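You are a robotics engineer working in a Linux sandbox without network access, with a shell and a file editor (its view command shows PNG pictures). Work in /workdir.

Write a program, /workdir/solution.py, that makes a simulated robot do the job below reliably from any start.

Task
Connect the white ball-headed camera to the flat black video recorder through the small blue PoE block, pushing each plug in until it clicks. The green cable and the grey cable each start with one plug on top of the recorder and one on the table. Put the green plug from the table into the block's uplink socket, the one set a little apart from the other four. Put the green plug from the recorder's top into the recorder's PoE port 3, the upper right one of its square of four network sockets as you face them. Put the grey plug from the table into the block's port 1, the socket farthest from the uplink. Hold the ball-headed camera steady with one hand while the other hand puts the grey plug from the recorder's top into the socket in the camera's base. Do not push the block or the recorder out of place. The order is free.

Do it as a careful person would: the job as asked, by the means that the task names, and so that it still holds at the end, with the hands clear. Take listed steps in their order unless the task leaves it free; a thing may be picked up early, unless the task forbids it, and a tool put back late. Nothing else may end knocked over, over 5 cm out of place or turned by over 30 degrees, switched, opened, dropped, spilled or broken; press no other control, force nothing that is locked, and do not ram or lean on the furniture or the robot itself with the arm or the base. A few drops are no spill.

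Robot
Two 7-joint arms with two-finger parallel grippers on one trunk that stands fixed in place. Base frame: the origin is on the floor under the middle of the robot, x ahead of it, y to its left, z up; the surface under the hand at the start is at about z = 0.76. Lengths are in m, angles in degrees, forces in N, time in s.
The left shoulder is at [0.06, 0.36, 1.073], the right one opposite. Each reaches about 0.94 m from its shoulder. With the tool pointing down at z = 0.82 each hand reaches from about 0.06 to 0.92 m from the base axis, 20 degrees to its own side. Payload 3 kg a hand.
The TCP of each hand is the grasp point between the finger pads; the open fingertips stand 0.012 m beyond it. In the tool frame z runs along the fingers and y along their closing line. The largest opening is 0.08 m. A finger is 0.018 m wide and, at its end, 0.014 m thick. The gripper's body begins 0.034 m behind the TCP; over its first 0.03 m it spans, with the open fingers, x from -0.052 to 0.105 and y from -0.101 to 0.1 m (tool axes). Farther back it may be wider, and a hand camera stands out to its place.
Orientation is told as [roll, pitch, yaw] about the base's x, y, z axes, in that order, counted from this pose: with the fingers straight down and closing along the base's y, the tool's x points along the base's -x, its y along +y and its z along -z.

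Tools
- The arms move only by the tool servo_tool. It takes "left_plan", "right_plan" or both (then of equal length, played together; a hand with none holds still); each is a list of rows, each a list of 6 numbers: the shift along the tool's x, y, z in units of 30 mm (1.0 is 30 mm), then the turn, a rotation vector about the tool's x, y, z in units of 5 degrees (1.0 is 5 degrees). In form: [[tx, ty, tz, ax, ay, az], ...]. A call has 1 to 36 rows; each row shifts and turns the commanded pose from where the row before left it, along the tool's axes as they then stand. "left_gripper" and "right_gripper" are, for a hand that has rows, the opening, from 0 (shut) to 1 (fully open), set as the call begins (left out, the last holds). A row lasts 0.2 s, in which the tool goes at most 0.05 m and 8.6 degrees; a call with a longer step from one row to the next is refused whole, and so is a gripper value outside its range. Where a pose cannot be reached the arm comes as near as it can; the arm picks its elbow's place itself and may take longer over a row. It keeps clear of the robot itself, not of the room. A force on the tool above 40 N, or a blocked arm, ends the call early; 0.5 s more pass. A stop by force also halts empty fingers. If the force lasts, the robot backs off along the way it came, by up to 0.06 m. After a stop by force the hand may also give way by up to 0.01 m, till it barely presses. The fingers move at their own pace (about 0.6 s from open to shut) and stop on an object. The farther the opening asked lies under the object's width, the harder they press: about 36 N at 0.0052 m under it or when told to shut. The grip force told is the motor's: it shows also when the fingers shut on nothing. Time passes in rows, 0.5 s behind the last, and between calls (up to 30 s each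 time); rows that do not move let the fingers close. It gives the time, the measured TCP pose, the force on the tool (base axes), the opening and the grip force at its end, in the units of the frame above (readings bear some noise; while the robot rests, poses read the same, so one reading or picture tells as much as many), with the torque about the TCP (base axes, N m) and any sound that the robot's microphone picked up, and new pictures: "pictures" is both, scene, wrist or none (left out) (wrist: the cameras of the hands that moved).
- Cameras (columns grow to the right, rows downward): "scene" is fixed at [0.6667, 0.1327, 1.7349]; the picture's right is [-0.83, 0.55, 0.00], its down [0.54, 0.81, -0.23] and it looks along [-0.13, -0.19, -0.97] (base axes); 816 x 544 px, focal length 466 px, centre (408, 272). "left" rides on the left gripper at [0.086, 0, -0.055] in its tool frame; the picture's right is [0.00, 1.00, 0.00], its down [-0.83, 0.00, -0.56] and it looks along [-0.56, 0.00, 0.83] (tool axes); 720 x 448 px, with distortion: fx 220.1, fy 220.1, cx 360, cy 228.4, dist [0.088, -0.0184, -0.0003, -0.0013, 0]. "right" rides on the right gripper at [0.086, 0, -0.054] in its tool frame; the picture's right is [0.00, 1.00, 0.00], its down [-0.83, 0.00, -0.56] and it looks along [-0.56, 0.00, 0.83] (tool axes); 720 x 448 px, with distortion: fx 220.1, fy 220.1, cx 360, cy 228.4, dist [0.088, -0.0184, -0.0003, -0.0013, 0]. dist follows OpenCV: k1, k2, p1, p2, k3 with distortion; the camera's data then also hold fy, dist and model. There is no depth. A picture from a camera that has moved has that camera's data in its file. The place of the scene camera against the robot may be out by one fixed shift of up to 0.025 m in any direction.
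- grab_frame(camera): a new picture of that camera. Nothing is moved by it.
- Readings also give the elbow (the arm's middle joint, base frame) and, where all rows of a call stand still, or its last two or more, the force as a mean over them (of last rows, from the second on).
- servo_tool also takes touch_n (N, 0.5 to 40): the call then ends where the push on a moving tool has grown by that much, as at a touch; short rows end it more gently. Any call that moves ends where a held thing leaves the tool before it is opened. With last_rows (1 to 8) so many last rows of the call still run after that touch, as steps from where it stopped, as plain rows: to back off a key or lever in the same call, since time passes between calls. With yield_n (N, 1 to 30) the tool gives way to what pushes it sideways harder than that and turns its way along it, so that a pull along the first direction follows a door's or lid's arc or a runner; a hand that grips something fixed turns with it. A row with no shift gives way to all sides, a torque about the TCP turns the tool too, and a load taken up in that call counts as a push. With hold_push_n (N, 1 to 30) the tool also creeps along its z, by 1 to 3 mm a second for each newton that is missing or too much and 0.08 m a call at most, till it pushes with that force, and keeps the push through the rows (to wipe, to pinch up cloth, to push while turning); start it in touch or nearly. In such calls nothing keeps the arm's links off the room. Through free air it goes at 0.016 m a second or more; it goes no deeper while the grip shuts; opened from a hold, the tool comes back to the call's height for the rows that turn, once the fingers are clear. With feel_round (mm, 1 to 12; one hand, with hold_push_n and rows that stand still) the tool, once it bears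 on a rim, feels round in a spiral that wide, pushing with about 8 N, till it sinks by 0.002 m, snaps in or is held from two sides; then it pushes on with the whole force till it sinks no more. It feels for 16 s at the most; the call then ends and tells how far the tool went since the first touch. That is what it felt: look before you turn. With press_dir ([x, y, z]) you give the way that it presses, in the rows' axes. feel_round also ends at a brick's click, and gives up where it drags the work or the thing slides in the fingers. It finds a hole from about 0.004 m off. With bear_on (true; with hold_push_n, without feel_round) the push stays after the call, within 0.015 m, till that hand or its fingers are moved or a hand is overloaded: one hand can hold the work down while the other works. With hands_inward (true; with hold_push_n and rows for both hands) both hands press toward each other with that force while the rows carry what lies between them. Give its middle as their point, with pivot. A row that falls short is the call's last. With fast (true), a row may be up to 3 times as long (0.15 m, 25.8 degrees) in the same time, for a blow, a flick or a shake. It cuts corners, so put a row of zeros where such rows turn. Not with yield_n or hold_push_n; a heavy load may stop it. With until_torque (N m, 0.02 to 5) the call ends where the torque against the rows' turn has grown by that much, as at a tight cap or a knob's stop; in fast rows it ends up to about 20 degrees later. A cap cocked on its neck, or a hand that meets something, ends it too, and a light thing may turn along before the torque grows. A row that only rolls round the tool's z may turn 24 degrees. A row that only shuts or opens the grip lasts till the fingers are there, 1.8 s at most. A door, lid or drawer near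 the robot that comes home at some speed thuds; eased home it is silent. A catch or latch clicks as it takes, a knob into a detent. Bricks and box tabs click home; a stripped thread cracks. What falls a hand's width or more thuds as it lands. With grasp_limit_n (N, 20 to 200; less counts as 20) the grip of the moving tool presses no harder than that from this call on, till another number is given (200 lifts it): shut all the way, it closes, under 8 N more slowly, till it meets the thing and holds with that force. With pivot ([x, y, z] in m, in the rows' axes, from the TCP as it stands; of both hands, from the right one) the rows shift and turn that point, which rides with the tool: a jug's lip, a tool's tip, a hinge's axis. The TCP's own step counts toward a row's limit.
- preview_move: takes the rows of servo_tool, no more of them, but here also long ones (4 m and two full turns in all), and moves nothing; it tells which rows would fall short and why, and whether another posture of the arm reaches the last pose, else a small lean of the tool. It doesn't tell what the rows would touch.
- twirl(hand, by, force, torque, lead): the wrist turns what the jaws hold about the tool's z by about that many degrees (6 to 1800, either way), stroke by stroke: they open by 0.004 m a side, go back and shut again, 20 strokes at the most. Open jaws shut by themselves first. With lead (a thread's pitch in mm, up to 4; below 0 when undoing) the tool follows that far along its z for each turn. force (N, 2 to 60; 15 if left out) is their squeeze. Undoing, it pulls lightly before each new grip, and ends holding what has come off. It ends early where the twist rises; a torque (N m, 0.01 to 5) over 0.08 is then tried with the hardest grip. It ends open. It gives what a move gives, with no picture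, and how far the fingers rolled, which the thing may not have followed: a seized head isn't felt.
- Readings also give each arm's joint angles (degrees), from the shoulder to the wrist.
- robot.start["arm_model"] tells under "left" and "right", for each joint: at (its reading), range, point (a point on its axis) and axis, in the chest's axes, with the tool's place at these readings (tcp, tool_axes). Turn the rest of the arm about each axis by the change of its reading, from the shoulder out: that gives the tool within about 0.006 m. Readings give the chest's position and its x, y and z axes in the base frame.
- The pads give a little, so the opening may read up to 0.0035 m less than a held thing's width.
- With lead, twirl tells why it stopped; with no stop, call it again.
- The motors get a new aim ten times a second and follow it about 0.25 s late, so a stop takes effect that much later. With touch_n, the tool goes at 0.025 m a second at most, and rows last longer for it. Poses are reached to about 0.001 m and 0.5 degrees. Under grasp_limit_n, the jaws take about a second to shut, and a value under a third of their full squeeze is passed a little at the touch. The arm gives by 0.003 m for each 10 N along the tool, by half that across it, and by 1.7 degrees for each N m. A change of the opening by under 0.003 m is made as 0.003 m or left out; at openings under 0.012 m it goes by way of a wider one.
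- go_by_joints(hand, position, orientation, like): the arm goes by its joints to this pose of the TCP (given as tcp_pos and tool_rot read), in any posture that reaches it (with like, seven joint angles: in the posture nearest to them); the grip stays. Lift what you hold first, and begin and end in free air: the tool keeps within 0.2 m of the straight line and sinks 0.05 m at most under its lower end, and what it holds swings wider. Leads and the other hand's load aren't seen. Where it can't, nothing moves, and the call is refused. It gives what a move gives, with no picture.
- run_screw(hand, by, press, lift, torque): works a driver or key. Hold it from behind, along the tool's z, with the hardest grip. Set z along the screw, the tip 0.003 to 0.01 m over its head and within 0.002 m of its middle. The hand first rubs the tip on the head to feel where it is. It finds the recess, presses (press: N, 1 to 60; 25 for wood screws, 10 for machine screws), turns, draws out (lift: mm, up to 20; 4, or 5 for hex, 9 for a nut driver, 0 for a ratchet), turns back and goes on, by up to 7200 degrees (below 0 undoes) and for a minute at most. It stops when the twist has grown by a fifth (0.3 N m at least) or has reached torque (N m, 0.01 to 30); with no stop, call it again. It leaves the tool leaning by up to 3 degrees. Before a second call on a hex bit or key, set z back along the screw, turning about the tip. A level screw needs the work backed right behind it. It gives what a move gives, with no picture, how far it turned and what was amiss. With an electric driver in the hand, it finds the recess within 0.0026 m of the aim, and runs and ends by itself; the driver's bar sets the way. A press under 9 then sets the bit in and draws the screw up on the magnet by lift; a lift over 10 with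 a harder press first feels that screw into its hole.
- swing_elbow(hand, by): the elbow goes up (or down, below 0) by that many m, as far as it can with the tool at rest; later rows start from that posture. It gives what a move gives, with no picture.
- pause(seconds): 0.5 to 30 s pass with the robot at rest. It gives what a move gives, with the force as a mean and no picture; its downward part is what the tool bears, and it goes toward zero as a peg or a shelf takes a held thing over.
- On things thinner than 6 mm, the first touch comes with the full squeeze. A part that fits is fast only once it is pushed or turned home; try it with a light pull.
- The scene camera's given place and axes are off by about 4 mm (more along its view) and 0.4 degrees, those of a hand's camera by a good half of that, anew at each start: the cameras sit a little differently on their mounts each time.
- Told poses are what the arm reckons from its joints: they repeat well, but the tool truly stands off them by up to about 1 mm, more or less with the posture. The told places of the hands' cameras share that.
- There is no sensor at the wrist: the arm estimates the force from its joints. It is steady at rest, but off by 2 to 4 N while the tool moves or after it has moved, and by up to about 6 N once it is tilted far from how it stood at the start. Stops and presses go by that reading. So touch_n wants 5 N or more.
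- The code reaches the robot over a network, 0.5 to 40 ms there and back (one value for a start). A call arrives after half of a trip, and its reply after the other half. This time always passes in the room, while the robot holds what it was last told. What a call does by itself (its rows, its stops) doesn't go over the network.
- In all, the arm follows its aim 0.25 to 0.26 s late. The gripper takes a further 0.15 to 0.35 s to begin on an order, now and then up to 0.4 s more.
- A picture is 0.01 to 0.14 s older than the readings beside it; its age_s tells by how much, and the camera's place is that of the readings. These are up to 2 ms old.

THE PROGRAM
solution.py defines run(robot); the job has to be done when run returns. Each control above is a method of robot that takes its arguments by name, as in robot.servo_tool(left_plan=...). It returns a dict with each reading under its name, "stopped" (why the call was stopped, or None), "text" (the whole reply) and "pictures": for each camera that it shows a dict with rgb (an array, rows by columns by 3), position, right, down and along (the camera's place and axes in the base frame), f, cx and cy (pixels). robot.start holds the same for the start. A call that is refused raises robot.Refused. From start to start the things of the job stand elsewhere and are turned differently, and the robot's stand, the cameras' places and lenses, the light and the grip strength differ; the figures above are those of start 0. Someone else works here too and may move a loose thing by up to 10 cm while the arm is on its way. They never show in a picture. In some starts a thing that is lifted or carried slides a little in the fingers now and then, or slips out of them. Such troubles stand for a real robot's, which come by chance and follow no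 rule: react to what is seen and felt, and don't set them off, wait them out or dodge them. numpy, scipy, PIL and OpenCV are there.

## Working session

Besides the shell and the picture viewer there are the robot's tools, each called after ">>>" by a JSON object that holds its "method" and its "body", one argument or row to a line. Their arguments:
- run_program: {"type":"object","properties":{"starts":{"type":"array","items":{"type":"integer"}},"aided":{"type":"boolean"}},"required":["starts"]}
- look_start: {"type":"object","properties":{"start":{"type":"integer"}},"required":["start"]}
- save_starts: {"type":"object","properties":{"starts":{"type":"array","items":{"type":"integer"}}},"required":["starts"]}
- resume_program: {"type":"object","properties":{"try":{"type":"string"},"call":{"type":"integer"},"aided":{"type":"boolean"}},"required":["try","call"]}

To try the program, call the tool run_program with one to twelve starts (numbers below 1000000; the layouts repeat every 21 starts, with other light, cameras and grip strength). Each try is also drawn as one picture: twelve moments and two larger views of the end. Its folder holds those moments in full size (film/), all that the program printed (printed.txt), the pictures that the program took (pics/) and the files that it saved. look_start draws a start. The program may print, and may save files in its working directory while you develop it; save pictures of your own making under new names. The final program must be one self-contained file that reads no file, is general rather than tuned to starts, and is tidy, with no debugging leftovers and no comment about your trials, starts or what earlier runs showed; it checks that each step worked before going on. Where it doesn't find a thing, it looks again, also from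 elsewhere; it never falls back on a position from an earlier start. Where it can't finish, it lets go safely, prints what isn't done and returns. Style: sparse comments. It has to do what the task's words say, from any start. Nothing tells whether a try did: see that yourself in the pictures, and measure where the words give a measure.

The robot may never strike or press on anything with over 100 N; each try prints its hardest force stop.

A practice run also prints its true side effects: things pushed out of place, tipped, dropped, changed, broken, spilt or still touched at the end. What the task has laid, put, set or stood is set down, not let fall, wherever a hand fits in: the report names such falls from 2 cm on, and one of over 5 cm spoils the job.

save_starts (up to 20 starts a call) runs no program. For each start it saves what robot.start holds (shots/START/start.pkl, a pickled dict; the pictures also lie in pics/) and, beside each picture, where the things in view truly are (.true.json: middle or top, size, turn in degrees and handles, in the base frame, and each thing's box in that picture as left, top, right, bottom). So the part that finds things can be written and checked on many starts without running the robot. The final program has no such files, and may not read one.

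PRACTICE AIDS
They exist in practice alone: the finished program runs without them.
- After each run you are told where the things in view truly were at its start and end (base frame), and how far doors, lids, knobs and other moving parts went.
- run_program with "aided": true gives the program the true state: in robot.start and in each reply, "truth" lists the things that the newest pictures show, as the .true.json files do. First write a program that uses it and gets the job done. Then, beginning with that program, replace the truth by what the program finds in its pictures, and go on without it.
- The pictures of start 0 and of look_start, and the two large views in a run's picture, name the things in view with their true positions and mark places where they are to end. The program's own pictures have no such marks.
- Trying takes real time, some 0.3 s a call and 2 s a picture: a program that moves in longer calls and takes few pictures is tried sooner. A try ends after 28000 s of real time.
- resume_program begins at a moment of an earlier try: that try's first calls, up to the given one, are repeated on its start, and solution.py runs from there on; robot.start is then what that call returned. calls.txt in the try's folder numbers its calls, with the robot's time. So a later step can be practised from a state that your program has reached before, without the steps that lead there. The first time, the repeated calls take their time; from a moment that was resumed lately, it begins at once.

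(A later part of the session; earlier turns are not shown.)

```bash
cd /workdir; cat dev/p7_task.py
```

```text
# ---------------------------------------------------------------- the job

SEATED = 13.0  # mm from the socket's mouth to a latched plug's nose
RIDE_HEIGHT = -1.2  # mm from the socket's middle to the plug's
LEANS = range(-10, 30)
SLANT, MOST_SLANT, SAG = 3.0, 7.5, 4.0  # degrees by which a plug's nose points up
TRIES = 8
AJAR = 0.35
SURE = 0.77
SURVEYS = ((0.62, 0.21, 1.0, SURE), (0.70, 0.15, 0.98, 0.74), (0.55, 0.32, 1.0, 0.7), (0.72, 0.33, 0.95, 0.62))
STEPS = ((4, 1.5), (8, 4.5), (14, 7), (15, 8), (16, 8), (17, 8), (18, 8))  # depth aimed at, least depth reached
OFFSETS = ((0, 0), (0, 0.3), (0, -0.3), (0, -0.8), (0.5, 0), (-0.5, 0))  # sideways and up, for each new push


def grip_on_boot(lean):
    """The hand's pose in the plug's frame: fingertips just off the table and clear of the socket."""
    s, c = np.sin(np.radians(lean)), np.cos(np.radians(lean))
    return tool(np.array([4.5 - 12 * s - 9 * c, 0, -3.5 + 12 * c + 9 * abs(s)]) * MM, 0, lean)


def leans_in_reach(arm, *plugs, leans=LEANS):
    return [lean for lean in leans if all(arm.reaches(plug @ grip_on_boot(lean)) for plug in plugs)]


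def before(socket, gap, y=0.0, z=0.0):
    """The pose of a plug whose nose is gap mm short of the socket's mouth."""
    return shifted(socket, -(gap + NOSE) * MM, y * MM, (z + RIDE_HEIGHT) * MM)


def depth_in(socket, plug):
    return place(inv(socket) @ plug, NOSE * MM * EX)[0] / MM


class Link:
    """One plug and the socket that it belongs in."""

    def __init__(self, words, colour, on_recorder, device, where):
        self.words, self.colour, self.on_recorder, self.device, self.where = words, colour, on_recorder, device, where
        self.plug, self.origin, self.grip, self.done = None, None, None, False

    def socket(self):
        return self.device.socket(self.where)

    def depth(self, arm):
        return depth_in(self.socket(), arm.at() @ arm.held)

    def least_lean(self, arm):
        """The least lean at which this hand can push the plug home, if there is one."""
        ends = before(self.socket(), 2 - SEATED), before(self.socket(), 25)
        return min(leans_in_reach(arm, *ends, leans=range(self.device.least_lean, 34)), default=None)

    def best_lean(self, arm):
        return max(self.device.best_lean, arm.least_lean + 4)


class Job:
    def __init__(self, robot):
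        self.rig = Rig(robot)
        self.left, self.right = self.arms = [Arm(self.rig, hand) for hand in HANDS]
        self.block, self.recorder, self.turret = self.devices = Block(), Recorder(), Turret()
        self.links = [
            Link("the green plug from the table in the block's uplink", "green", False, self.block, UPLINK),
            Link("the grey plug from the table in the block's port 1", "grey", False, self.block, BLOCK_PORT_1),
            Link("the green plug from the recorder in its port 3", "green", True, self.recorder, RECORDER_PORT_3),
            Link("the grey plug from the recorder in the camera", "grey", True, self.turret, TURRET_SOCKET)]
        self.doubted = []

    def other(self, arm):
        return self.left if arm is self.right else self.right

    def survey(self, link):
        """Looks from above, from further places if need be, till the plug and its socket are found."""
        for x, y, z, least in SURVEYS:
            for arm in self.arms:
                arm.travel(tool((x, y * arm.side, z), 0, -8), 0.95, grip=1, rest=2)
            views = [arm.look() for arm in self.arms]
            found = [device for device in self.devices if device.find(views)]
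            if all(device.pose is not None for device in self.devices):
                if link in self.match(find_plugs(views, self.recorder), {link: least}) and link.device in found:
                    return
        raise Trouble("the plug or its socket was not found")

    def doubts(self, T):
        return sum(apart(T, doubt) < 0.02 for doubt in self.doubted)

    def merit(self, link, T, score):
        if not any(leans_in_reach(arm, T) for arm in self.arms):
            return 0.0
        score += 0.08 * (link.colour == "green") - 0.06 * self.doubts(T)
        if link.plug is None:
            return score * (self.recorder.under(T) == link.on_recorder)
        route = [link.plug] if link.origin is None else [link.plug, link.origin, link.socket()]
        return score - 0.3 * min(apart(T, U) for U in route)

    def match(self, plugs, least):
        """Shares the plugs out among the open links, by colour and by where each has been."""
        offers = [(self.merit(link, T, score), link, T) for link in self.links for T, score, colour in plugs
                  if colour == link.colour and not link.done]
        taken = {link: link.plug for link in self.links if link.done}
        for merit, link, T in sorted(offers, key=lambda offer: -offer[0]):
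            alone = all(np.linalg.norm((T - U)[:2, 3]) > 0.025 for U in taken.values())
            if merit > least.get(link, SURE) and link not in taken and alone:
                link.plug = taken[link] = T
        return taken

    def rise(self, T, parts=Arm.UNDERSIDE, margin=15):
        """How far a hand must rise from this pose to be clear of the things."""
        return max(device.overlap(place(T, parts), margin) for device in self.devices)

    def choose_arm(self, link):
        socket = link.socket()
        arms = sorted(self.arms, key=lambda arm: np.linalg.norm(socket[:3, 3] - arm.shoulder))
        if link.device is self.turret:
            arms = [self.left if -160 < heading(socket) < -40 else self.right]
        for arm in arms:
            if link.least_lean(arm) is not None and leans_in_reach(arm, link.plug):
                arm.least_lean = link.least_lean(arm)
                return arm
        raise Trouble("no hand reaches both the plug and its socket")

    def crowding(self, plug, lean, opening=AJAR, margin=2):
        """By how many mm the hand that grips this plug would reach into the things."""
        return self.rise(plug @ grip_on_boot(lean), Arm.hull(opening), margin) / MM

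    def choose_lean(self, arm, link, plug, pitch=0.0):
        """The lean that keeps the hand off the things and best suits the socket, for a plug that lies so pitched."""
        wish = link.best_lean(arm) + pitch
        return min(leans_in_reach(arm, plug), default=wish,
                   key=lambda lean: abs(lean - wish) + 20 * self.crowding(plug, lean))

    def find_room(self, arm, link, places):
        """The first of these places where the hand fits in, with its lean and its opening."""
        for T, opening in places:
            lean = self.choose_lean(arm, link, T)
            if self.crowding(T, lean, opening) < 3 and arm.reaches(T @ grip_on_boot(lean)):
                return T, lean, opening
        return None

    def come_down(self, arm, T, lean, opening):
        over = raised(T @ grip_on_boot(lean), 0.045)
        high = raised(over, self.rise(over))
        arm.move(at_least(arm.aim, high[2, 3]), at_least(high, arm.aim[2, 3]), raised(over, -0.028),
                 pace=0.025, grip=opening, rest=2)

    def draw_out(self, arm, link):
        """Takes a hemmed-in plug by its cord and draws it over the table to where the hand has room."""
        arm.travel(link.plug @ tool((-0.07, 0, 0.17), 0, -8), 0.9, rest=2)
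        view = arm.look()
        room = self.find_room(arm, link, [(raised(T, 0.002), 0.45) for T in trace_cord(link.plug, view)[2:]])
        if room is None:
            raise Trouble("there is no room for the hand at the plug or its cord")
        cord, lean, opening = room
        lifted = raised(cord, 0.018) @ grip_on_boot(lean)

        def drawback(pull):
            plug = pose(pull) @ link.plug
            blocked = max(self.rise(pose(share * pull) @ lifted, Arm.hull(0.3), 5) for share in (0.2, 0.4, 0.6, 0.8, 1))
            hemmed = self.crowding(plug, link.best_lean(arm), margin=30) * MM
            litter = np.ptp(green_light(view, place(plug, patch(24, 10, 0))))
            against_cord = max(-pull @ cord[:3, 0], 0)
            return (np.linalg.norm(pull) + 0.5 * against_cord + 0.01 * litter + 10 * hemmed + 100 * blocked
                    + (not arm.reaches(pose(pull) @ lifted)))
        pulls = [pose(yaw=way)[:3, 0] * length for way in range(0, 360, 15) for length in np.arange(0.04, 0.22, 0.02)]
        pull = pose(min(pulls, key=drawback))
        log("draw", show(cord), lean, show(pull), round(drawback(pull[:3, 3]), 3))  #DEV
        self.come_down(arm, cord, lean, opening)
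        arm.go(cord @ grip_on_boot(lean), pace=0.005, touch_n=12)
        arm.fingers(0)
        if not 0.002 < arm.width() < 0.007:
            raise Trouble("the fingers did not close on the cord")
        arm.go(lifted, pull @ lifted, pace=0.01, touch_n=10)
        link.plug = arm.aim @ inv(lifted) @ link.plug
        arm.go(raised(arm.aim, -0.015), pace=0.005, touch_n=8)

    def pick(self, arm, link):
        upright = [link.plug @ tool((x, 0, 0.06)) for x in (0.05, 0.03, 0.01)]
        leaning = raised(link.plug @ grip_on_boot(self.choose_lean(arm, link, link.plug)), 0.05)
        above = next(filter(arm.reaches, upright), leaning)
        arm.travel(raised(above, self.rise(above)), 0.9, grip=0.6, rest=2)
        plug, score, colour = fit_plug(link.plug, [arm.look()], 12, 25)
        log("pick", show(plug), round(score, 2), colour)  #DEV
        if colour != link.colour or score < 0.68 - 0.07 * self.doubts(link.plug):
            self.doubted.append(link.plug)
            raise Trouble("the plug is not where it seemed to be")
        link.plug = plug
        if link.origin is None:
            link.origin = plug
        ways = [(plug @ nudges((0, 0, 0, 0, 0, twist), Arm.GRIP_POINT)[0], AJAR + abs(twist) / 120)
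                for twist in (0, -10, 10, -20, 20)]
        room = self.find_room(arm, link, ways)
        if room is None:
            self.draw_out(arm, link)
            raise Trouble("the plug was hemmed in and had to be drawn out by its cord")
        link.plug, lean, opening = room
        log("room", round(turn_between(plug, link.plug)), lean, round(self.crowding(link.plug, lean), 1))  #DEV
        self.come_down(arm, link.plug, lean, opening)
        self.grasp(arm, link, lean)
        pitch = lean - arm.lean_on_plug()
        better = self.choose_lean(arm, link, link.plug, pitch)
        if (arm.slant() > -3 or pitch < -3) and abs(better - lean) > 2:
            arm.held = None
            arm.fingers(AJAR)
            self.grasp(arm, link, better)
        if not self.grip_will_do(arm, link):
            raise Trouble("the plug sits badly in the fingers")
        if self.crowding(plug, link.best_lean(arm), margin=30) < 1:
            link.origin = plug

    def grasp(self, arm, link, lean):
        log("grasp", lean)  #DEV
        link.grip = grip_on_boot(lean)
        arm.move(link.plug @ link.grip, pace=0.005, touch_n=12, rest=1)
        arm.fingers(0)
        if not 0.0105 < arm.width() < 0.0165:
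            raise Trouble("the fingers did not close on the plug's boot")
        arm.held = inv(arm.at()) @ shifted(link.plug, y=place(inv(link.plug), arm.at()[:3, 3])[1])
        arm.look_at_plug(arm.look())

    def carry(self, arm, plug):
        """Takes the held plug to this pose, as low as the things on the way allow."""
        goal = arm.holding(plug)
        height = max(T[2, 3] + self.rise(T) for T in [arm.aim] + arm.between(arm.aim, goal, 0.02))
        arm.move(at_least(arm.aim, height), at_least(goal, height), goal, pace=0.025, rest=1)

    def hold_turret(self, arm):
        """Takes the ball from the side away from the socket, the wrist tilted out of the other arm's way."""
        def grip(lean):
            ways = [self.turret.pose @ tool(TurretBody.CENTRE * MM, 180, lean, roll) for roll in (15, -15)]
            return shifted(min(ways, key=lambda T: T[:3, 2] @ (arm.shoulder - T[:3, 3])), x=0.004, z=-0.007)
        lean = next((lean for lean in range(20, 6, -2) if arm.reaches(shifted(grip(lean), z=-0.09))), 6)
        arm.travel(self.beside_turret(arm, grip(lean)), 0.95, grip=1)
        arm.steadies = True
        arm.move(shifted(grip(lean), z=-0.09), shifted(grip(lean), z=-0.065), rest=2)
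        view = arm.look()
        guess, _ = search(self.turret.body, self.turret.pose, [view], 1.0, x=(12, 1.5), y=(12, 1.5))
        T, share = fit(self.turret.body, guess, [view], (3, 3, 0.5, 0, 0, 1))
        log("hold", show(T), round(share, 2), lean)  #DEV
        if share < 0.45:
            raise Trouble("the camera is no longer where it was")
        self.turret.pose = T
        arm.move(shifted(grip(lean), z=-0.04), pace=0.02)
        arm.move(grip(lean), pace=0.008, touch_n=12, rest=1)
        arm.fingers(0)
        if not 0.064 < arm.width() < 0.076:
            raise Trouble("the fingers did not close on the camera's ball")

    def beside_turret(self, arm, T):
        return pose(0.22 * arm.side * EY + 0.03 * self.turret.pose[:3, 0]) @ at_least(T, 0.93)

    def line_up(self, arm, link):
        """Measures the socket from both sides of the held plug, then past its nose; tells whether the grip will do."""
        views, seen = [], False
        for y in (-25, 25):
            arm.go(arm.holding(before(link.socket(), 22, y, 38)), pace=0.015, rest=2)
            views.append(arm.look())
            seen |= arm.look_at_plug(views[-1])
        if not link.device.track(views, link.where, 14, 8):
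            raise Trouble(f"the {link.device.name} is no longer where it was")
        arm.least_lean = link.least_lean(arm) or arm.least_lean
        if not self.grip_will_do(arm, link):
            return False
        arm.move(arm.holding(before(link.socket(), 12, 0, 1)), pace=0.015, rest=2)
        view = arm.look()
        seen |= arm.look_at_plug(view, 0.42)
        link.device.track(views + [view], link.where, 2, 0)
        link.device.centre(view, link.where)
        return seen and self.grip_will_do(arm, link)

    def grip_will_do(self, arm, link):
        """Whether the fingers hold enough of the boot and can push the plug home, clear of socket and table."""
        tips = corners((-9, 0, 12), (9, 0, 12))
        x, _, z = place(inv(arm.held), tips).T / MM
        lowest = place(arm.holding(before(link.socket(), 0)), tips)[:, 2].min()
        log("grip", arm.least_lean, round(arm.slant(), 1), round(x.max(), 1), round(z.min(), 1), round((lowest - TABLE) / MM, 1))  #DEV
        clear = x.max() < NOSE - SEATED - 1.5 and -8 < z.min() < 0 and lowest > TABLE + MM
        return clear and arm.width() < 0.0138 and arm.slant() < MOST_SLANT and arm.lean_on_plug() < LEANS[-1] + 3

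    def straighten(self, arm, link):
        """Presses the plug flat on the table in front of the socket, which turns it back in the fingers."""
        socket = link.socket()
        spots = [pose((*before(socket, gap)[:2, 3], TABLE + PLUG_HEIGHT), heading(socket)) for gap in (35, 25, 15)]
        spot = max(spots, key=lambda T: self.choose_lean(arm, link, T, 4))
        lean = self.choose_lean(arm, link, spot, 4)
        flat = spot @ grip_on_boot(lean)
        log("STRAIGHTEN", round(arm.lean_on_plug(), 1), lean, round(self.crowding(spot, lean), 1))  #DEV
        if self.crowding(spot, lean) > 1:
            raise Trouble("there is no room to straighten the plug")
        arm.move(pose(-0.015 * spot[:3, 0]) @ arm.aim, at_least(flat, arm.aim[2, 3]), raised(flat, 0.014), pace=0.012)
        arm.go(raised(flat, -0.014), pace=0.003, rest=2, give=0.025)
        arm.held = inv(link.grip)
        arm.held = arm.held @ nudges((0, 0, 0, 0, arm.lean_on_plug() - lean, 0), Arm.GRIP_POINT)[0]
        slip = max((arm.at() @ arm.held - spot)[2, 3], 0.0)  # the cord draws a plug about as far back as down
        log("slip", round(slip / MM, 1))  #DEV
        arm.held = shifted(arm.held, -slip, 0, -slip)
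        arm.go(raised(flat, 0.015), pace=0.01, rest=2)
        arm.look_at_plug(arm.look())

    def square_up(self, arm, link):
        for attempt in range(4):
            if attempt:
                self.straighten(arm, link)
            if self.line_up(arm, link) and (attempt or arm.slant() < SLANT):
                return
        raise Trouble("the plug sits badly in the fingers")

    def press(self, arm, link, y, z, steps):
        """Pushes the plug on to each depth, as long as it gets at least so far in; tells whether it clicked.

        A light thing is also pressed to the table a little, so that it does not slide ahead of the plug."""
        socket, clicks, shoved = link.socket(), self.rig.clicks, 0.0
        for depth, least in steps:
            aim = depth + shoved * (depth > 8)
            arm.go(arm.holding(before(socket, -aim, y, z - link.device.press * (depth > 8))), pace=0.003, rest=2)
            link.device.pushed(arm, link.where)
            gone = depth_in(socket, arm.at() @ arm.held)
            shoved = max(gone - link.depth(arm), 0)
            log("PUSH", depth, "nose", place(inv(socket) @ arm.at() @ arm.held, NOSE * MM * EX) / MM, "reached", round(link.depth(arm), 1), "lag", round(aim - gone, 1), "shoved", round(shoved, 1), "F", socket[:3, :3].T @ arm.force(), self.rig.clicks - clicks)  #DEV
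            stuck = link.depth(arm) < least or aim - gone > min(1.5 + depth / 8, 4) or shoved > 4.5
            if stuck or self.rig.clicks > clicks:
                break
        return self.rig.clicks > clicks

    def ease(self, arm, link):
        """Takes a wedged plug anew, once it has squared up in the socket but for its sag; tells whether it clicked."""
        clicks, depth = self.rig.clicks, min(link.depth(arm), SEATED)
        arm.fingers(0.23)
        plug = before(link.socket(), -depth) @ nudges((0, 0, 0, 0, SAG * (self.rig.clicks == clicks), 0), NOSE * EX)[0]
        link.grip = grip_on_boot(arm.least_lean + 2)
        arm.go(plug @ link.grip, pace=0.004, touch_n=10)
        arm.fingers(0)
        arm.held = inv(arm.at()) @ plug
        log("EASE", round(depth, 1), self.rig.clicks - clicks)  #DEV
        return self.rig.clicks > clicks

    def holds_fast(self, arm, link):
        """Tries the plug with a light pull."""
        arm.go(arm.holding(before(link.socket(), 7 - SEATED)), pace=0.003, touch_n=10)
        link.device.pushed(arm, link.where)
        log("PULL", round(link.depth(arm), 1))  #DEV
        return link.depth(arm) > SEATED - 2.5

    def push_home(self, arm, link, y, z):
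        """Slants the nose down into the mouth and pushes it along the socket's floor; tells whether it latched."""
        arm.move(arm.holding(before(link.socket(), 3, y, z + 1.7)), pace=0.008, rest=1)
        if self.press(arm, link, y, z, STEPS):
            return True
        for _ in range(3):
            if link.depth(arm) < link.device.wedge_depth:
                break
            if self.ease(arm, link) or self.press(arm, link, 0, 0, STEPS[2:]):
                return True
        else:
            if self.holds_fast(arm, link):
                return True
        arm.move(arm.holding(before(link.socket(), 12, y, z + 1.7)), pace=0.004)
        return False

    def connect(self, link):
        self.survey(link)
        arm = self.choose_arm(link)
        log("connect", link.words, arm.hand, self.choose_lean(arm, link, link.plug))  #DEV
        self.other(arm).park()
        self.pick(arm, link)
        self.carry(arm, before(link.socket(), 30, 0, 38))
        if link.device is self.turret:
            self.hold_turret(self.other(arm))
        home = None
        for y, z in OFFSETS:
            self.square_up(arm, link)
            home = link.socket() if home is None else home
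            if self.push_home(arm, link, y, z):
                break
        else:
            raise Trouble("the plug did not go in")
        link.done = True
        if apart(home, link.socket()) > 0.003:
            arm.go(arm.holding(before(home, -SEATED)), pace=0.003, touch_n=12)
        link.plug = arm.at() @ arm.held

    def let_go(self, link):
        """Frees and parks both hands; a plug that is not in its socket is laid back where it first lay."""
        for arm in sorted(self.arms, key=lambda arm: not arm.steadies):
            with contextlib.suppress(Trouble):
                if arm.held is not None and not link.done:
                    self.lay_back(arm, link)
            arm.held = None
            with contextlib.suppress(Trouble):
                self.withdraw(arm)
            arm.steadies = False
            arm.park()

    def lay_back(self, arm, link):
        """A loose plug may spring round on its cord, so the hand leaves it wide open and away from the cord."""
        link.plug = arm.at() @ arm.held
        if arm.empty():
            return
        arm.held, arm.least_lean = inv(link.grip), LEANS[0]
        self.carry(arm, raised(link.origin, 0.025))
        arm.go(arm.holding(raised(link.origin, 0.002)), pace=0.004, touch_n=6)
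        link.plug, arm.held = link.origin, None
        way = [arm.aim] + arm.between(arm.aim, raised(pose(0.035 * link.plug[:3, 0]) @ arm.aim, 0.025), 0.01)
        if arm.reaches(way[-1]) and max(self.rise(T, Arm.hull(0.9), 2) for T in way) < MM:
            arm.fingers(0.9)
            arm.go(way[-1], pace=0.02, touch_n=12)

    def withdraw(self, arm):
        if arm.steadies:
            arm.fingers(1)
            arm.go(shifted(arm.aim, z=-0.06), pace=0.02)
            arm.go(self.beside_turret(arm, arm.aim))
        elif arm.aim[2, 3] < 0.9:
            arm.fingers(min(max(arm.width() / 0.08 + 0.1, 0.3), 1))
            arm.go(raised(arm.aim, 0.05), pace=0.02)

    def run(self):
        for link in self.links * TRIES:
            if not link.done:
                try:
                    self.connect(link)
                except Trouble as trouble:
                    print(f"Trouble with {link.words}: {trouble}.")
                    log("TROUBLE", trouble)  #DEV
                self.let_go(link)
        for arm in self.arms:
            arm.park()
        for link in self.links:
            if not link.done:
                print("NOT done:", link.words)


def run(robot):
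    Job(robot).run()
```

```bash
cd /workdir; cat dev/p6_arm.py; cat runs/045_start161/log.txt | cut -c1-220 | head -90
```

```text
# ---------------------------------------------------------------- the arms

class Trouble(Exception):
    """A step did not work."""


class Rig:
    """The robot and its latest readings."""

    def __init__(self, robot):
        self.robot, self.reading, self.clicks = robot, robot.start, 0

    def servo(self, **arguments):
        try:
            self.reading = self.robot.servo_tool(**arguments)
        except self.robot.Refused as refusal:
            raise Trouble(f"a move was refused: {refusal}")
        self.clicks += "snap" in str(self.reading.get("heard", ""))
        return not self.reading["stopped"]


class Arm:
    FLANGE, WRIST_OFFSET, REACH = 0.207, 0.088, 0.712
    GRIP_POINT = (-4, 0, 0)
    BODY = np.array([(x, y, -34) for x in (-52, -10, 35) for y in range(-100, 101, 25)]
                    + [(x, y, -38) for x in (70, 105) for y in (-22, 22)]) * MM
    UNDERSIDE = np.vstack([BODY, np.array([(x, y, 12) for x in (-25, 9) for y in (-30, 0, 30)]) * MM])

    def __init__(self, rig, hand):
        self.rig, self.hand = rig, hand
        self.side = 1 if hand == "left" else -1
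        self.shoulder = np.add(rig.reading["chest position"], rig.reading["arm_model"][hand]["point"][0])
        self.eye = Eye(rig.reading["pictures"][hand], self.at(), self.width())
        self.aim = self.at()
        self.held, self.least_lean, self.steadies = None, 0, False

    @classmethod
    def hull(cls, opening):
        """Points on the body and on the outside of the fingers, short of the tips that skim the surface."""
        h = 40 * opening
        fingers = [(x, side * y, z) for x in (-9, 9) for side in (-1, 1) for y, z in ((h + 14, 6), (h + 26, -19))]
        return np.vstack([cls.BODY, np.array(fingers) * MM])

    def at(self):
        roll, pitch, yaw = self.rig.reading[self.hand + "_tool_rot"]
        return tool(self.rig.reading[self.hand + "_tcp_pos"], yaw, -pitch, roll)

    def width(self):
        return self.rig.reading[self.hand + "_width"]

    def empty(self):
        return self.width() < 0.009

    def force(self):
        return np.array(self.rig.reading[self.hand + "_force"])

    def reaches(self, T):
        way = place(T, -self.FLANGE * EZ) - self.shoulder
        along = way @ T[:3, 2]
        return np.hypot(along, np.sqrt(way @ way - along ** 2) - self.WRIST_OFFSET) < self.REACH

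    def stance(self, T):
        """Place, yaw, lean and roll, with the yaw counted the way round that the wrist can turn."""
        yaw, lean, roll = angles(T @ tool())
        middle = -60 * self.side
        return np.r_[T[:3, 3], middle + wrap(yaw - middle), lean, roll]

    def between(self, start, goal, pace):
        a, b = self.stance(start), self.stance(goal)
        count = int(1.6 * max(apart(start, goal) / pace, np.linalg.norm((b - a)[3:]) / 8)) + 1
        eased = (1 - np.cos(np.linspace(0, np.pi, count + 1)[1:])) / 2
        return [tool(v[:3], *v[3:]) for v in a + eased[:, None] * (b - a)]

    def row(self, goal):
        """The servo counts in tenths of a millimetre, so the aim is kept in such steps too."""
        step = inv(self.aim) @ goal
        shift, turn = step[:3, 3].round(4), Rotation.from_matrix(step[:3, :3]).as_rotvec(degrees=True).round(1)
        step[:3, 3], step[:3, :3] = shift, Rotation.from_rotvec(turn, degrees=True).as_matrix()
        self.aim = self.aim @ step
        return np.r_[shift / 0.03, turn / 5].tolist()

    def go(self, *goals, pace=0.045, grip=None, rest=0, give=0.008, **options):
        """Moves through the poses and tells whether the hand arrived."""
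        path = (self.aim,) + goals
        rows = [self.row(T) for A, B in zip(path, path[1:]) for T in self.between(A, B, pace)] + [[0.0] * 6] * rest
        if grip is not None:
            options[self.hand + "_gripper"] = grip
        ran = all(self.rig.servo(**{self.hand + "_plan": rows[i:i + 36]}, **options) for i in range(0, len(rows), 36))
        arrived = ran and apart(self.at(), self.aim) < give and turn_between(self.at(), self.aim) < 3
        log("go", self.hand, self.rig.reading["t"], self.stance(path[-1]) * [1e3, 1e3, 1e3, 1, 1, 1], "err", (self.at() - path[-1])[:3, 3] / MM, round(turn_between(self.at(), self.aim), 1), "F", self.force(), self.width(), self.rig.reading[self.hand + "_grasp_force"], self.rig.reading["stopped"] or "", self.rig.reading.get("heard", ""), "" if arrived else "SHORT", [l for l in self.rig.reading["text"].splitlines() if not l.startswith(("t:", "left", "right", "chest", "heard"))] or "")  #DEV
        if not arrived:
            self.aim = self.at()
        if self.held is not None and self.empty():
            raise Trouble("the plug slipped out of the fingers")
        return arrived

    def move(self, *goals, **options):
        """Moves through free air; where the hand comes to rest corrects the reckoning of its aim."""
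        if not self.go(*goals, **options):
            raise Trouble(f"the {self.hand} hand was stopped on its way")
        if options.get("rest") and "touch_n" not in options and np.linalg.norm(self.force()) < 6:
            miss = inv(self.aim) @ self.at()
            turn = Rotation.from_matrix(miss[:3, :3]).as_rotvec()
            miss[:3, 3] *= 1.0 if np.linalg.norm(miss[:3, 3]) > 0.0015 else 0.3
            miss[:3, :3] = Rotation.from_rotvec(turn * (1.0 if np.linalg.norm(turn) > 0.02 else 0.2)).as_matrix()
            self.aim = self.aim @ miss

    def travel(self, goal, height, **options):
        self.move(at_least(self.aim, height), at_least(goal, height), goal, **options)

    def fingers(self, opening):
        self.go(grip=opening, rest=4)

    def park(self):
        with contextlib.suppress(Trouble):
            self.travel(tool((0.45, 0.42 * self.side, 1.0)), 0.95)

    def lean_on_plug(self):
        return angles(inv(self.held) @ tool())[1]

    def slant(self):
        """How far the held plug's nose has to point up for the hand to keep its least lean."""
        return self.least_lean - self.lean_on_plug()

    def holding(self, plug):
        """The hand's pose that puts the held plug's nose where it is at this pose."""
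        return plug @ nudges((0, 0, 0, 0, max(self.slant(), 0), 0), NOSE * EX)[0] @ inv(self.held)

    def look(self):
        picture = self.rig.robot.grab_frame(camera=self.hand)
        dump(self, picture)  #DEV
        return self.eye.view(picture["pictures"][self.hand], self.at(), self.width())

    def look_at_plug(self, view, least=0.5):
        """Measures how the plug sits in the fingers; tells whether it was made out."""
        was, pivot, fits = view.hand @ self.held, self.GRIP_POINT, []
        for pitch in range(-30, 31, 4):
            guess, score = search(RIBBED_PLUG, was @ nudges((0, 0, 0, 0, pitch, 0), pivot)[0], [view], 0.6, pivot,
                                  y=(0.5, 0.5), z=(6, 0.25), pitch=(2, 0.5))
            T, share = fit(PLUG_FRONT, guess, [view], (0, 0.4, 0.5, 0, 2, 0.3), pivot, (1.5, 1.25))
            fits.append((score + 0.2 * share - 0.002 * turn_between(guess, was) - 8 * apart(guess, was), share, T))
        score, share, T = max(fits, key=lambda found: found[0])
        log("held", show(inv(was) @ T), "nose", place(inv(was) @ T, NOSE * MM * EX) / MM - NOSE * EX, round(score, 2), round(share, 2))  #DEV
        seen = score > least and share > least + 0.1
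        if seen:
            self.held = inv(view.hand) @ T
        self.hide_plug(view)
        return seen

    def hide_plug(self, view):
        for low, high in PLUG_BOXES:
            view.cover(place(view.hand @ self.held, corners(low, high)))


go left 2.9 [ 620. 210. 1000. 0. -8. 0.] err [-0.9 -0.1 0.1] 0.2 F [0.7 1.6 0.8] 0.0799 0.0    
go right 4.7 [ 620. -210. 1000. 0. -8. 0.] err [-0.3 0. 0. ] 0.3 F [-0.3 -0.2 0.7] 0.0799 0.0    
PIC 1 left 
PIC 2 right 
find PoE block [872.5 251.3 760.71 -0.01 0. 0. ] 0.86
find recorder [ 807.22 -272.67 760.38 34.7 -0. 0. ] 0.53
find camera [619.14 19.68 761.12 -0.06 0. 0. ] 0.81
plug grey [690.63 289.32 764.92 -0.98 -0. -0. ] 0.93
plug green [720.9 179.47 764.91 0.11 -0. 0. ] 0.93
plug grey [ 724.7 -609.82 764.9 0.8 0. -0. ] 0.72
plug grey [ 668.55 -179.82 811.85 -0.72 -0. -0. ] 0.91
plug green [ 691.07 -305.29 811.93 34.18 -0. 0. ] 0.88
connect the green plug from the table in the block's uplink left 14
go right 14.4 [ 450. -420. 1000. 0. -0. 0.] err [ 0. 0.2 -0.4] 0.3 F [-0.2 0.8 0.3] 0.0799 0.0    
go left 18.1 [770.9 179.57 824.91 0.11 -0. 0. ] err [ 0.2 -0.07 -0.21] 0.1 F [0.4 0. 0.8] 0.0479 0.0    
PIC 3 left [('second green plug', [720, 180, 765], 0, 91)]
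pick [721.13 180.46 764.34 0.19 -0. -0. ] 0.9 green
room 0 14 0.0
go left 21.2 [713.99 180.44 791.67 0.19 14. -0. ] err [-0.19 -0.24 -0.27] 0.1 F [ 0.3 0.4 -0.2] 0.0279 0.0    
grasp 14
go left 23.1 [713.99 180.44 774.67 0.19 14. -0. ] err [-0.19 -0.34 0.33] 0.1 F [ 0.8 -0.4 0.7] 0.0279 0.2    
go left 24.9 [713.98 180.45 774.7 0.24 13.96 0. ] err [-0.18 -0.35 0.4 ] 0.1 F [ 0.9 -0.3 0.6] 0.0126 27.5    
PIC 4 left [('second green plug', [720, 180, 765], 0, 91)]
held [-0.03 -0.06 1.03 -0.02 1.55 0. ] nose [-0.04 -0.07 1.64] 0.86 1.0
grip 4 -8.4 4.3 -3.7 10.2
go left 27.9 [772.95 208.38 821.83 0.11 12.35 0. ] err [-0.05 0.22 0.27] 0.3 F [ 0. -0.2 -0.3] 0.0126 28.0    
go left 29.4 [780.95 183.38 821.83 0.11 12.35 0. ] err [-0.05 -0.28 0.07] 0.2 F [ 0.3 1.7 -1.1] 0.0126 27.8    
PIC 5 left [('second green plug', [787, 183, 812], 0, 90), ('poe block uplink port', [843, 209, 774], 0, 90), ('first blue plug', [825, 150, 765], 180, 90)]
held [ 0.01 -0.03 -0.03 -0. -0.04 -0. ] nose [ 0.01 -0.03 -0.05] 0.85 1.0
go left 31.8 [780.95 233.4 821.85 0.11 12.39 0. ] err [0.25 0.3 0.15] 0.2 F [ 0.7 -1.3 -0.5] 0.0126 28.0    
PIC 6 left [('second green plug', [787, 233, 812], 0, 90), ('poe block uplink port', [843, 209, 774], 0, 90)]
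held [ 0.01 -0.02 -0.03 -0. 0.05 -0. ] nose [ 0.01 -0.02 -0.01] 0.82 1.0
track PoE block [835.65 209.21 774.23 -0.1 -0.11 0.06] 1.0 2 0.82
grip 4 -8.3 4.3 -3.7 9.4
go left 34.2 [794.12 209.37 784.09 0.01 12.23 0.06] err [0.28 0.03 0.01] 0.1 F [ 1.2 0.2 -0.8] 0.0126 28.6    
PIC 7 left [('second green plug', [800, 209, 774], 0, 90), ('poe block uplink port', [843, 209, 774], 0, 90), ('first blue plug', [825, 150, 765], 180, 90)]
held [-0. 0.07 0.03 0. 0.09 -0. ] nose [-0. 0.07 0.06] 0.87 0.94
track PoE block [835.22 209.08 774.5 -0.16 -0.09 0. ] 1.0 3 0.86
centre [-0.01 0.19] 1.0
grip 4 -8.3 4.3 -3.7 9.9
go left 35.7 [802.7 209.19 785.2 -0.03 12.16 0. ] err [-0.2 0.61 0.1 ] 0.2 F [ 0.4 -0.2 -1.3] 0.0126 28.2    
go left 37.5 [809.7 209.17 783.49 -0.03 12.16 0. ] err [-0. -0.27 -0.19] 0.1 F [ 1.1 0.1 -1.2] 0.0126 28.3    
PIC 8 left [('second green plug', [816, 208, 773], 0, 90), ('poe block uplink port', [844, 208, 774], 1, 90), ('first blue plug', [825, 150, 765], 180, 90)]
follow [835.99 208.29 774.51 0.39 -0.09 0. ] 1.0
PUSH 4 nose [ 4.02 -0.31 -1.32] reached 3.3 lag -0.0 shoved 0.8 F [ 1.1 0.1 -1.2] 0
go left 39.0 [813.7 209.16 783.49 -0.03 12.16 0. ] err [-0.3 -0.66 -0.09] 0.1 F [ 0.7 -0.1 -1.4] 0.0126 27.9    
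PIC 9 left [('second green plug', [820, 208, 773], 0, 90), ('poe block uplink port', [844, 208, 774], 1, 90), ('first blue plug', [825, 150, 765], 180, 90)]
follow [836.21 208.3 774.59 0.41 -0.09 0. ] 0.93
PUSH 8 nose [ 7.72 -0.7 -1.22] reached 6.7 lag 0.3 shoved 1.0 F [ 0.7 -0.1 -1.4] 0
go left 40.9 [820.69 209.14 782.77 -0.03 12.16 0. ] err [ 0.11 -0.54 0.33] 0.1 F [-0.9 -1.2 -0.4] 0.0126 27.7  snap  
PIC 10 left [('second green plug', [827, 208, 773], 0, 90), ('poe block uplink port', [845, 208, 774], 1, 90), ('first blue plug', [825, 150, 765], 180, 90)]
follow [835.78 208.18 774.54 0.14 -0.09 0. ] 1.0
PUSH 14 nose [15.12 -0.58 -1.5 ] reached 14.6 lag -0.1 shoved 0.6 F [-0.9 -1.2 -0.4] 1
go left 42.7 [820.69 209.15 782.77 -0.06 12.16 0.02] err [-0.09 0.05 0.03] 0.1 F [ 1.2 -0.5 -0.5] 0.0235 0.0    
go left 44.2 [820.69 209.15 832.77 -0.06 12.16 0.02] err [-0.19 -0.35 -0.27] 0.2 F [ 0.6 0.1 -1.1] 0.0235 0.0    
go left 49.1 [ 450. 420. 1000. 0. -0. 0.] err [-0.2 -0.1 0.4] 0.2 F [ 2.1 -0.5 -0.3] 0.0235 0.0    
go right 50.2 [ 450. -420. 1000. 0. -0. 0.] err [-0.1 0.3 -0.4] 0.3 F [-0.5 -1. -0.1] 0.0799 0.1    
go left 54.4 [ 620. 210. 1000. 0. -8. 0.] err [ 0.1 -0.5 0.2] 0.3 F [-0.6 0.9 0.6] 0.0799 0.1    
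go right 57.7 [ 620. -210. 1000. 0. -8. 0.] err [ 0.3 -0.4 0. ] 0.2 F [-0.8 -0.1 0.9] 0.0799 0.0    
PIC 11 left 
PIC 12 right 
find PoE block [874.21 250.72 760.63 0.69 0. 0. ] 0.9
find recorder [ 807.63 -273.06 760.08 34.67 -0. 0. ] 0.59
find camera [619.48 19.6 761.08 0.01 -0. 0. ] 0.86
plug grey [690.83 288.74 764.96 -1.77 -0. -0. ] 0.92
plug green [826.44 206.89 764.95 2.7 -0. 0. ] 0.84
plug grey [ 668.76 -180.14 811.86 -0.86 -0. -0. ] 0.91
plug green [ 691.09 -305.83 811.93 33.82 0. 0. ] 0.88
connect the grey plug from the table in the block's port 1 left 14
go right 67.0 [ 450. -420. 1000. 0. -0. 0.] err [-0.5 -0.3 0.1] 0.1 F [-0.4 -0.6 0. ] 0.0799 0.1    
go left 70.6 [740.81 287.2 824.96 -1.77 -0. -0. ] err [ 0.09 -0.3 -0.06] 0.1 F [ 1. -0.2 0.5] 0.0479 0.0    
PIC 13 left [('second grey plug', [690, 290, 765], 0, 89)]
pick [691.12 290.6 764.01 -0.17 -0. -0. ] 0.94 grey
room 0 14 0.0
go left 73.6 [683.98 290.62 791.33 -0.17 14. -0. ] err [ 0.02 -0.02 0.47] 0.3 F [ 0.2 -0.2 0.9] 0.0279 0.0    
grasp 14
go left 75.6 [683.98 290.62 774.33 -0.17 14. -0. ] err [ 0.12 -0.12 0.27] 0.3 F [0.9 0.5 2.2] 0.0279 0.2    
go left 76.5 [684. 290.59 774.37 -0.12 14.03 -0.02] err [-0.3 -0.59 0.03] 0.2 F [0.8 0.5 0.4] 0.018 0.1 stopped in row 1 (left hand): the force on the tool passed its limit at 40 N (the readings are from after the stop);
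TROUBLE the fingers did not close on the plug's boot
go left 77.8 [683.7 290. 774.4 -0.3 14.2 0. ] err [0.1 0.4 0.1] 0.0 F [0.8 0.6 0.4] 0.0258 0.0    ['stops so far: 1, the hardest at 40 N']
go left 79.3 [683.7 290. 824.4 -0.3 14.2 0. ] err [0. 0. 0.8] 0.1 F [ 0.9 -0.8 -2.2] 0.0258 0.0    ['stops so far: 1, the hardest at 40 N']
go left 83.0 [ 450. 420. 1000. 0. -0. 0.] err [-0.2 0.5 0.3] 0.2 F [ 2.4 -0.8 0.4] 0.0258 0.0    ['stops so far: 1, the hardest at 40 N']
go right 84.2 [ 450. -420. 1000. 0. -0. 0.] err [-0.1 0.2 -0.1] 0.1 F [-0.5 0.5 0.3] 0.0799 0.0    ['stops so far: 1, the hardest at 40 N']
go left 88.3 [ 620. 210. 1000. 0. -8. 0.] err [0.5 0. 0.5] 0.1 F [0.9 1.8 0.6] 0.0796 0.1    ['stops so far: 1, the hardest at 40 N']
go right 91.6 [ 620. -210. 1000. 0. -8. 0.] err [-0.5 0.4 0.1] 0.2 F [ 0.3 -1.2 0.1] 0.0799 0.1    ['stops so far: 1, the hardest at 40 N']
PIC 14 left 
PIC 15 right 
find PoE block [873.8 251.24 760.87 0.78 -0. 0. ] 0.91
find recorder [ 807.77 -272.55 760.15 34.73 -0. 0. ] 0.6
find camera [619.51 19.77 761.08 -0.02 0. 0. ] 0.87
```

```bash
cd /workdir; cat dev/p5_find.py; grep -n "TABLE\b.*=\|PLUG_HEIGHT" dev/p1_geom.py dev/p4_models.py | head
```

```text
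# ---------------------------------------------------------------- finding

def scan(edges, views, z, yaws, step, count, favour_near=0):
    """The places on the table where the pictures, laid out on the plane at z, best match a flat outline."""
    xs, ys = np.arange(0.3, 1.12, step), np.arange(-0.62, 0.62, step)
    grid = np.stack(np.meshgrid(xs, ys, [z], indexing="ij"), -1)[:, :, 0]
    field, weight = 0, 0
    for view in views:
        uv = view.project(grid)
        flat = cv2.GaussianBlur(np.sqrt(sample(view.grey, uv) + 10), (0, 0), 0.8)
        g = np.dstack([cv2.Sobel(flat, -1, 0, 1), cv2.Sobel(flat, -1, 1, 0)]) / 8
        g /= cv2.dilate(np.linalg.norm(g, axis=2), np.ones((5, 5)))[..., None] + 0.1
        free = cv2.erode(sample(view.free, uv), np.ones((5, 5)))
        free *= (np.linalg.norm(grid - view.camera[:3, 3], axis=2).astype(np.float32) / 0.75) ** -favour_near
        field, weight = field + g * free[..., None], weight + free
    field = field / (weight[..., None] + 1)
    edges = np.array(edges)[:, :, :2]
    points = np.concatenate([edges[:, 0] * (1 - t) + edges[:, 1] * t for t in (0.17, 0.5, 0.83)]) * MM / step
    normals = np.tile(edges[:, 2] / np.linalg.norm(edges[:, 2], axis=1, keepdims=True), (3, 1))
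    half = int(np.linalg.norm(points, axis=1).max()) + 2
    scores = []
    for yaw in yaws:
        R = pose(yaw=yaw)[:2, :2]
        kernel = np.zeros((2 * half + 1, 2 * half + 1, 2), np.float32)
        np.add.at(kernel, tuple(np.round(points @ R.T).astype(int).T + half), normals @ R.T / len(points))
        scores.append(sum(cv2.filter2D(field[..., k], -1, kernel[..., k], borderType=cv2.BORDER_CONSTANT)
                          for k in (0, 1)))
    best, turn = np.max(scores, 0), np.argmax(scores, 0)
    peaks = np.argwhere(best >= cv2.dilate(best, np.ones((min(half, 15),) * 2)))
    peaks = peaks[np.argsort(-best[tuple(peaks.T)])[:count]]
    return [pose((xs[i], ys[j], z), yaws[turn[i, j]]) for i, j in peaks]


def tint(points, views):
    """The typical colour at these points, with the white of the fingers as (1, 1, 1)."""
    seen = []
    for view in views:
        uv = view.project(points)
        seen.append((sample(view.rgb, uv) / view.white)[sample(view.free, uv) > 0.99])
    seen = np.concatenate(seen)
    return np.median(seen, 0) + 0.01 if len(seen) > 3 else np.zeros(3)


def patch(x, y, z):
    return np.array(list(itertools.product(np.linspace(-x, x, 5), np.linspace(-y, y, 5), [z]))) * MM


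class Device:
    """A thing with sockets. Its pose has the origin on the table under its middle."""
    turns = (0,)
    least_lean, best_lean, press, wedge_depth = 4, 14, 0.0, 11.5
    spacing, least_share = 0.02, 0.55
    pose = None

    def socket(self, where):
        return self.pose @ pose(np.array(where) * MM)

    def overlap(self, points, margin):
        """How far the points must rise to pass over the thing."""
        x, y, z = np.abs(place(inv(self.pose), points)).T / MM
        return max((((x < a + margin) & (y < b + margin)) * (h + margin - z)).max() for a, b, h in self.bulk) * MM

    def find(self, views):
        """Looks over the whole table."""
        span = (3 * self.step / MM, 0.6 * self.step / MM)
        tops = scan(self.top, views, TABLE + self.height, self.yaws, self.step, 12)
        guesses = [raised(T, -self.height) for T in tops]
        guesses = [T for T in guesses if self.looks_right(tint(place(T, self.patch), views))]
        guesses = [search(self.body, T @ pose(yaw=turn), views, 1.0, x=span, y=span)
                   for T in guesses for turn in self.turns]
        guesses = [(guess, 0.0) for guess, _ in sorted(guesses, key=lambda g: -g[1])[:3]]
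        best, found = self.least, None
        for guess, trust in guesses + [(self.pose, 0.05)] * (self.pose is not None):
            guess = pose((*guess[:2, 3], TABLE), heading(guess))
            for x, y, yaw in ((3, 3, 5), (45, 12, 0), (3, 3, 3)):
                guess, _ = search(self.body, guess, views, 0.8, x=(x, 1), y=(y, 1), yaw=(yaw, 1))
            T, _ = fit(self.body, guess, views, (4, 4, 1, 0, 0, 3))
            score = agreement(self.body, T[None], views, 1.0)[0] + trust
            if score > best:
                best, found = score, T
        log("find", self.name, show(found), round(best, 2))  #DEV
        if found is not None:
            self.pose = found
        return found is not None

    def track(self, views, where, reach, turn):
        """Measures the pose anew from close pictures, if the socket is within reach (mm) of where it was.

        The fit has to beat those one socket further on, or it may have caught a neighbour."""
        step, slack, fits = max(reach / 8, 0.5), (2, 2, 1, 0.15, 0.15, 1.5), []
        for z in (-1.5, 0, 1.5):
            guess = pose((*self.pose[:2, 3], TABLE + z * MM), heading(self.pose))
            guess, _ = search(self.face, guess, views, 0.5 + step / 2, where,
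                              x=(reach, 2 * step), y=(reach, step), yaw=(turn, 2))
            fits.append(fit(self.face, guess, views, slack, where))
        T, share = max(fits, key=lambda found: found[1] + agreement(self.face, found[0][None], views)[0])
        rival = max(fit(self.face, shifted(T, y=k * self.spacing), views, slack, where)[1] for k in (-1, 1))
        log("track", self.name, show(T @ pose(np.array(where) * MM)), round(share, 2), len(views), round(rival, 2))  #DEV
        found = share > max(self.least_share, rival - 0.03)
        if found:
            self.pose = T
        return found

    def centre(self, view, where):
        """Corrects the socket's place across the line of sight from the picture that also shows the plug."""
        T, share = fit(MOUTH, self.socket(where), [view], (0, 0.6, 0.6, 0, 0, 0), reaches=(1.75, 1.25))
        log("centre", show(inv(self.socket(where)) @ T)[1:3], round(share, 2))  #DEV
        if share > 0.5:
            self.pose = T @ pose(-np.array(where) * MM)

    def pushed(self, arm, where):
        """Follows the thing as a plug shoves it."""
        view = arm.look()
        arm.hide_plug(view)
        guess, _ = search(self.face, self.pose, [view], 0.5, where, x=(8, 1), y=(2, 0.5), yaw=(4, 1))
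        self.pose, _ = fit(self.face, guess, [view], (2, 1, 0.15, 0, 0, 1.5), where)
        log("follow", show(self.socket(where)), round(_, 2))  #DEV


class Block(Device):
    name, height, step, least, yaws = "PoE block", 0.03, 0.003, 0.5, np.arange(-90, 90, 4)
    top, body, face, patch = BLOCK_TOP, Model(BLOCK_TOP), BLOCK_FACE, patch(30, 50, 30)
    bulk = [(40, 63, 30)]
    press, wedge_depth = 0.7, 8

    @staticmethod
    def looks_right(c):
        return c[2] > 1.08 * c[0]


class Recorder(Device):
    name, height, step, least, yaws = "recorder", RECORDER_HEIGHT, 0.005, 0.36, np.arange(-90, 90, 2)
    top, body, face, patch = RECORDER_TOP, Model(RECORDER_TOP), RECORDER_FACE, patch(120, 160, 47)
    bulk = [(143, 188, 47)]
    spacing = 0.017

    @staticmethod
    def looks_right(c):
        return 0.6 * c.max() < c.min() and c.max() < 0.7 and c[2] < c[0]

    def under(self, T):
        x, y, _ = place(inv(self.pose), T[:3, 3])
        return abs(x) < 0.1425 and abs(y) < 0.1875


class Turret(Device):
    name, height, step, least, yaws, turns = "camera", 0.015, 0.003, 0.6, [0], range(0, 360, 12)
    top, body, face, patch = ring((0, 0, 0), TurretShape.BASE, EZ), TurretBody(), TurretFront(), patch(20, 20, 40)
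    bulk = [(38, 34, 90), (62, 48, 23)]
    least_lean, best_lean, least_share = 15, 20, 0.3

    @staticmethod
    def looks_right(c):
        return c.min() > 0.5

    def pushed(self, arm, where):
        """The other hand keeps it in place."""


def plug_colour(T, view):
    boot = np.array([(x, y, 4) for x in (-9, -6, -3) for y in (-4, 4)] + [(-14, 0, 3), (-18, 0, 3)]) * MM
    c = tint(place(T, boot), [view])
    if c[1] > 1.1 * max(c[0], c[2]):
        return "green"
    return "grey" if c.min() > max(0.7 * c.max(), 0.45) else None


def green_light(view, points):
    """The brightness in the channel in which both kinds of cord stand out."""
    return np.sqrt(sample(view.rgb, view.project(points))[..., 1] + 10)


def plug_likeness(T, view):
    """The correlation of the picture with a bright plug that has a white nose and a cord."""
    x, y = np.meshgrid(np.arange(-42, 36.1, 1.5), np.arange(-12, 12.1))
    half = np.interp(x, (-23, -12, -10, 2, 3), (2.8, 5.3, 6.7, 6.7, 6))
    shape = np.clip(np.minimum(half - abs(y), NOSE + 0.5 - x) / 3 + 0.5, 0, 1)
    points = place(T, np.dstack([x, y, np.full_like(x, 2)]) * MM)
    light = green_light(view, points)
    used = (sample(view.free, view.project(points)) > 0.99) & (x >= -30)
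    nose = tint(place(shifted(T, 0.014), patch(5, 3, 3)), [view])
    cord = np.median(np.ptp(light[:, x[0] < -28], axis=0))
    if used.mean() < 0.6 or nose[1] > 1.28 * nose[0] or cord < 0.3 * np.ptp(light):
        return 0.0
    return np.corrcoef(shape[used], light[used])[0, 1]


def fit_plug(guess, views, reach, turn):
    """The plug's pose, a score up to 1 and its colour, from the nearest picture that shows the place."""
    middle = guess[None, :3, 3]
    view = min(views, key=lambda view: apart(view.camera, guess) - sample(view.free, view.project(middle))[0])
    guess, _ = search(PLUG, guess, [view], 0.8, x=(reach, 1), y=(reach, 1), yaw=(turn, 2.5))
    T, _ = fit(PLUG, guess, [view], (2, 2, 0.5, 0, 0, 4))
    return T, (plug_likeness(T, view) + agreement(PLUG, T[None], [view], 0.6)[0]) / 2, plug_colour(T, view)


def find_plugs(views, recorder):
    """Pose, score and colour of what looks like a plug on the table or on the recorder."""
    found = []
    for z in (TABLE + PLUG_HEIGHT, TABLE + RECORDER_HEIGHT + PLUG_HEIGHT):
        on_top = z > TABLE + RECORDER_HEIGHT
        for guess in scan(PLUG.edges / MM, views, z + 0.003, np.arange(0, 360, 10), 0.0016, 30, favour_near=12):
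            if recorder.under(guess) == on_top:
                found.append(fit_plug(raised(guess, -0.003), views, 4, 10))
    for T, score, colour in found: colour and score > 0.7 and log("plug", colour, show(T), round(score, 2))  #DEV
    return found


def trace_cord(plug, view):
    """Poses along the cord behind a lying plug, at those places where nothing else lies beside it."""
    probe = np.array([[(x, y, 0) for x in range(-18, -2, 3)] for y in (0, -5.5, 5.5)]) * MM
    sides = np.array([(0, side * y, 0) for side in (-1, 1) for y in range(10, 32, 2)]) * MM
    T, cord = raised(shifted(plug, -0.02), -0.002), []
    for _ in range(30):
        ways = [T @ pose(yaw=turn) for turn in range(-30, 31, 3)]
        light = green_light(view, np.array([place(way, probe) for way in ways])).mean(2)
        ridge = light[:, 0] - light[:, 1:].mean(1)
        if ridge.max() < 1.0:
            break
        T = shifted(ways[ridge.argmax()], -0.008)
        if np.ptp(green_light(view, place(T, sides))) < 0.7 * ridge.max():
            cord.append(T)
    return cord


dev/p4_models.py:3:TABLE = 0.76
dev/p4_models.py:5:PLUG_HEIGHT = 0.005
```

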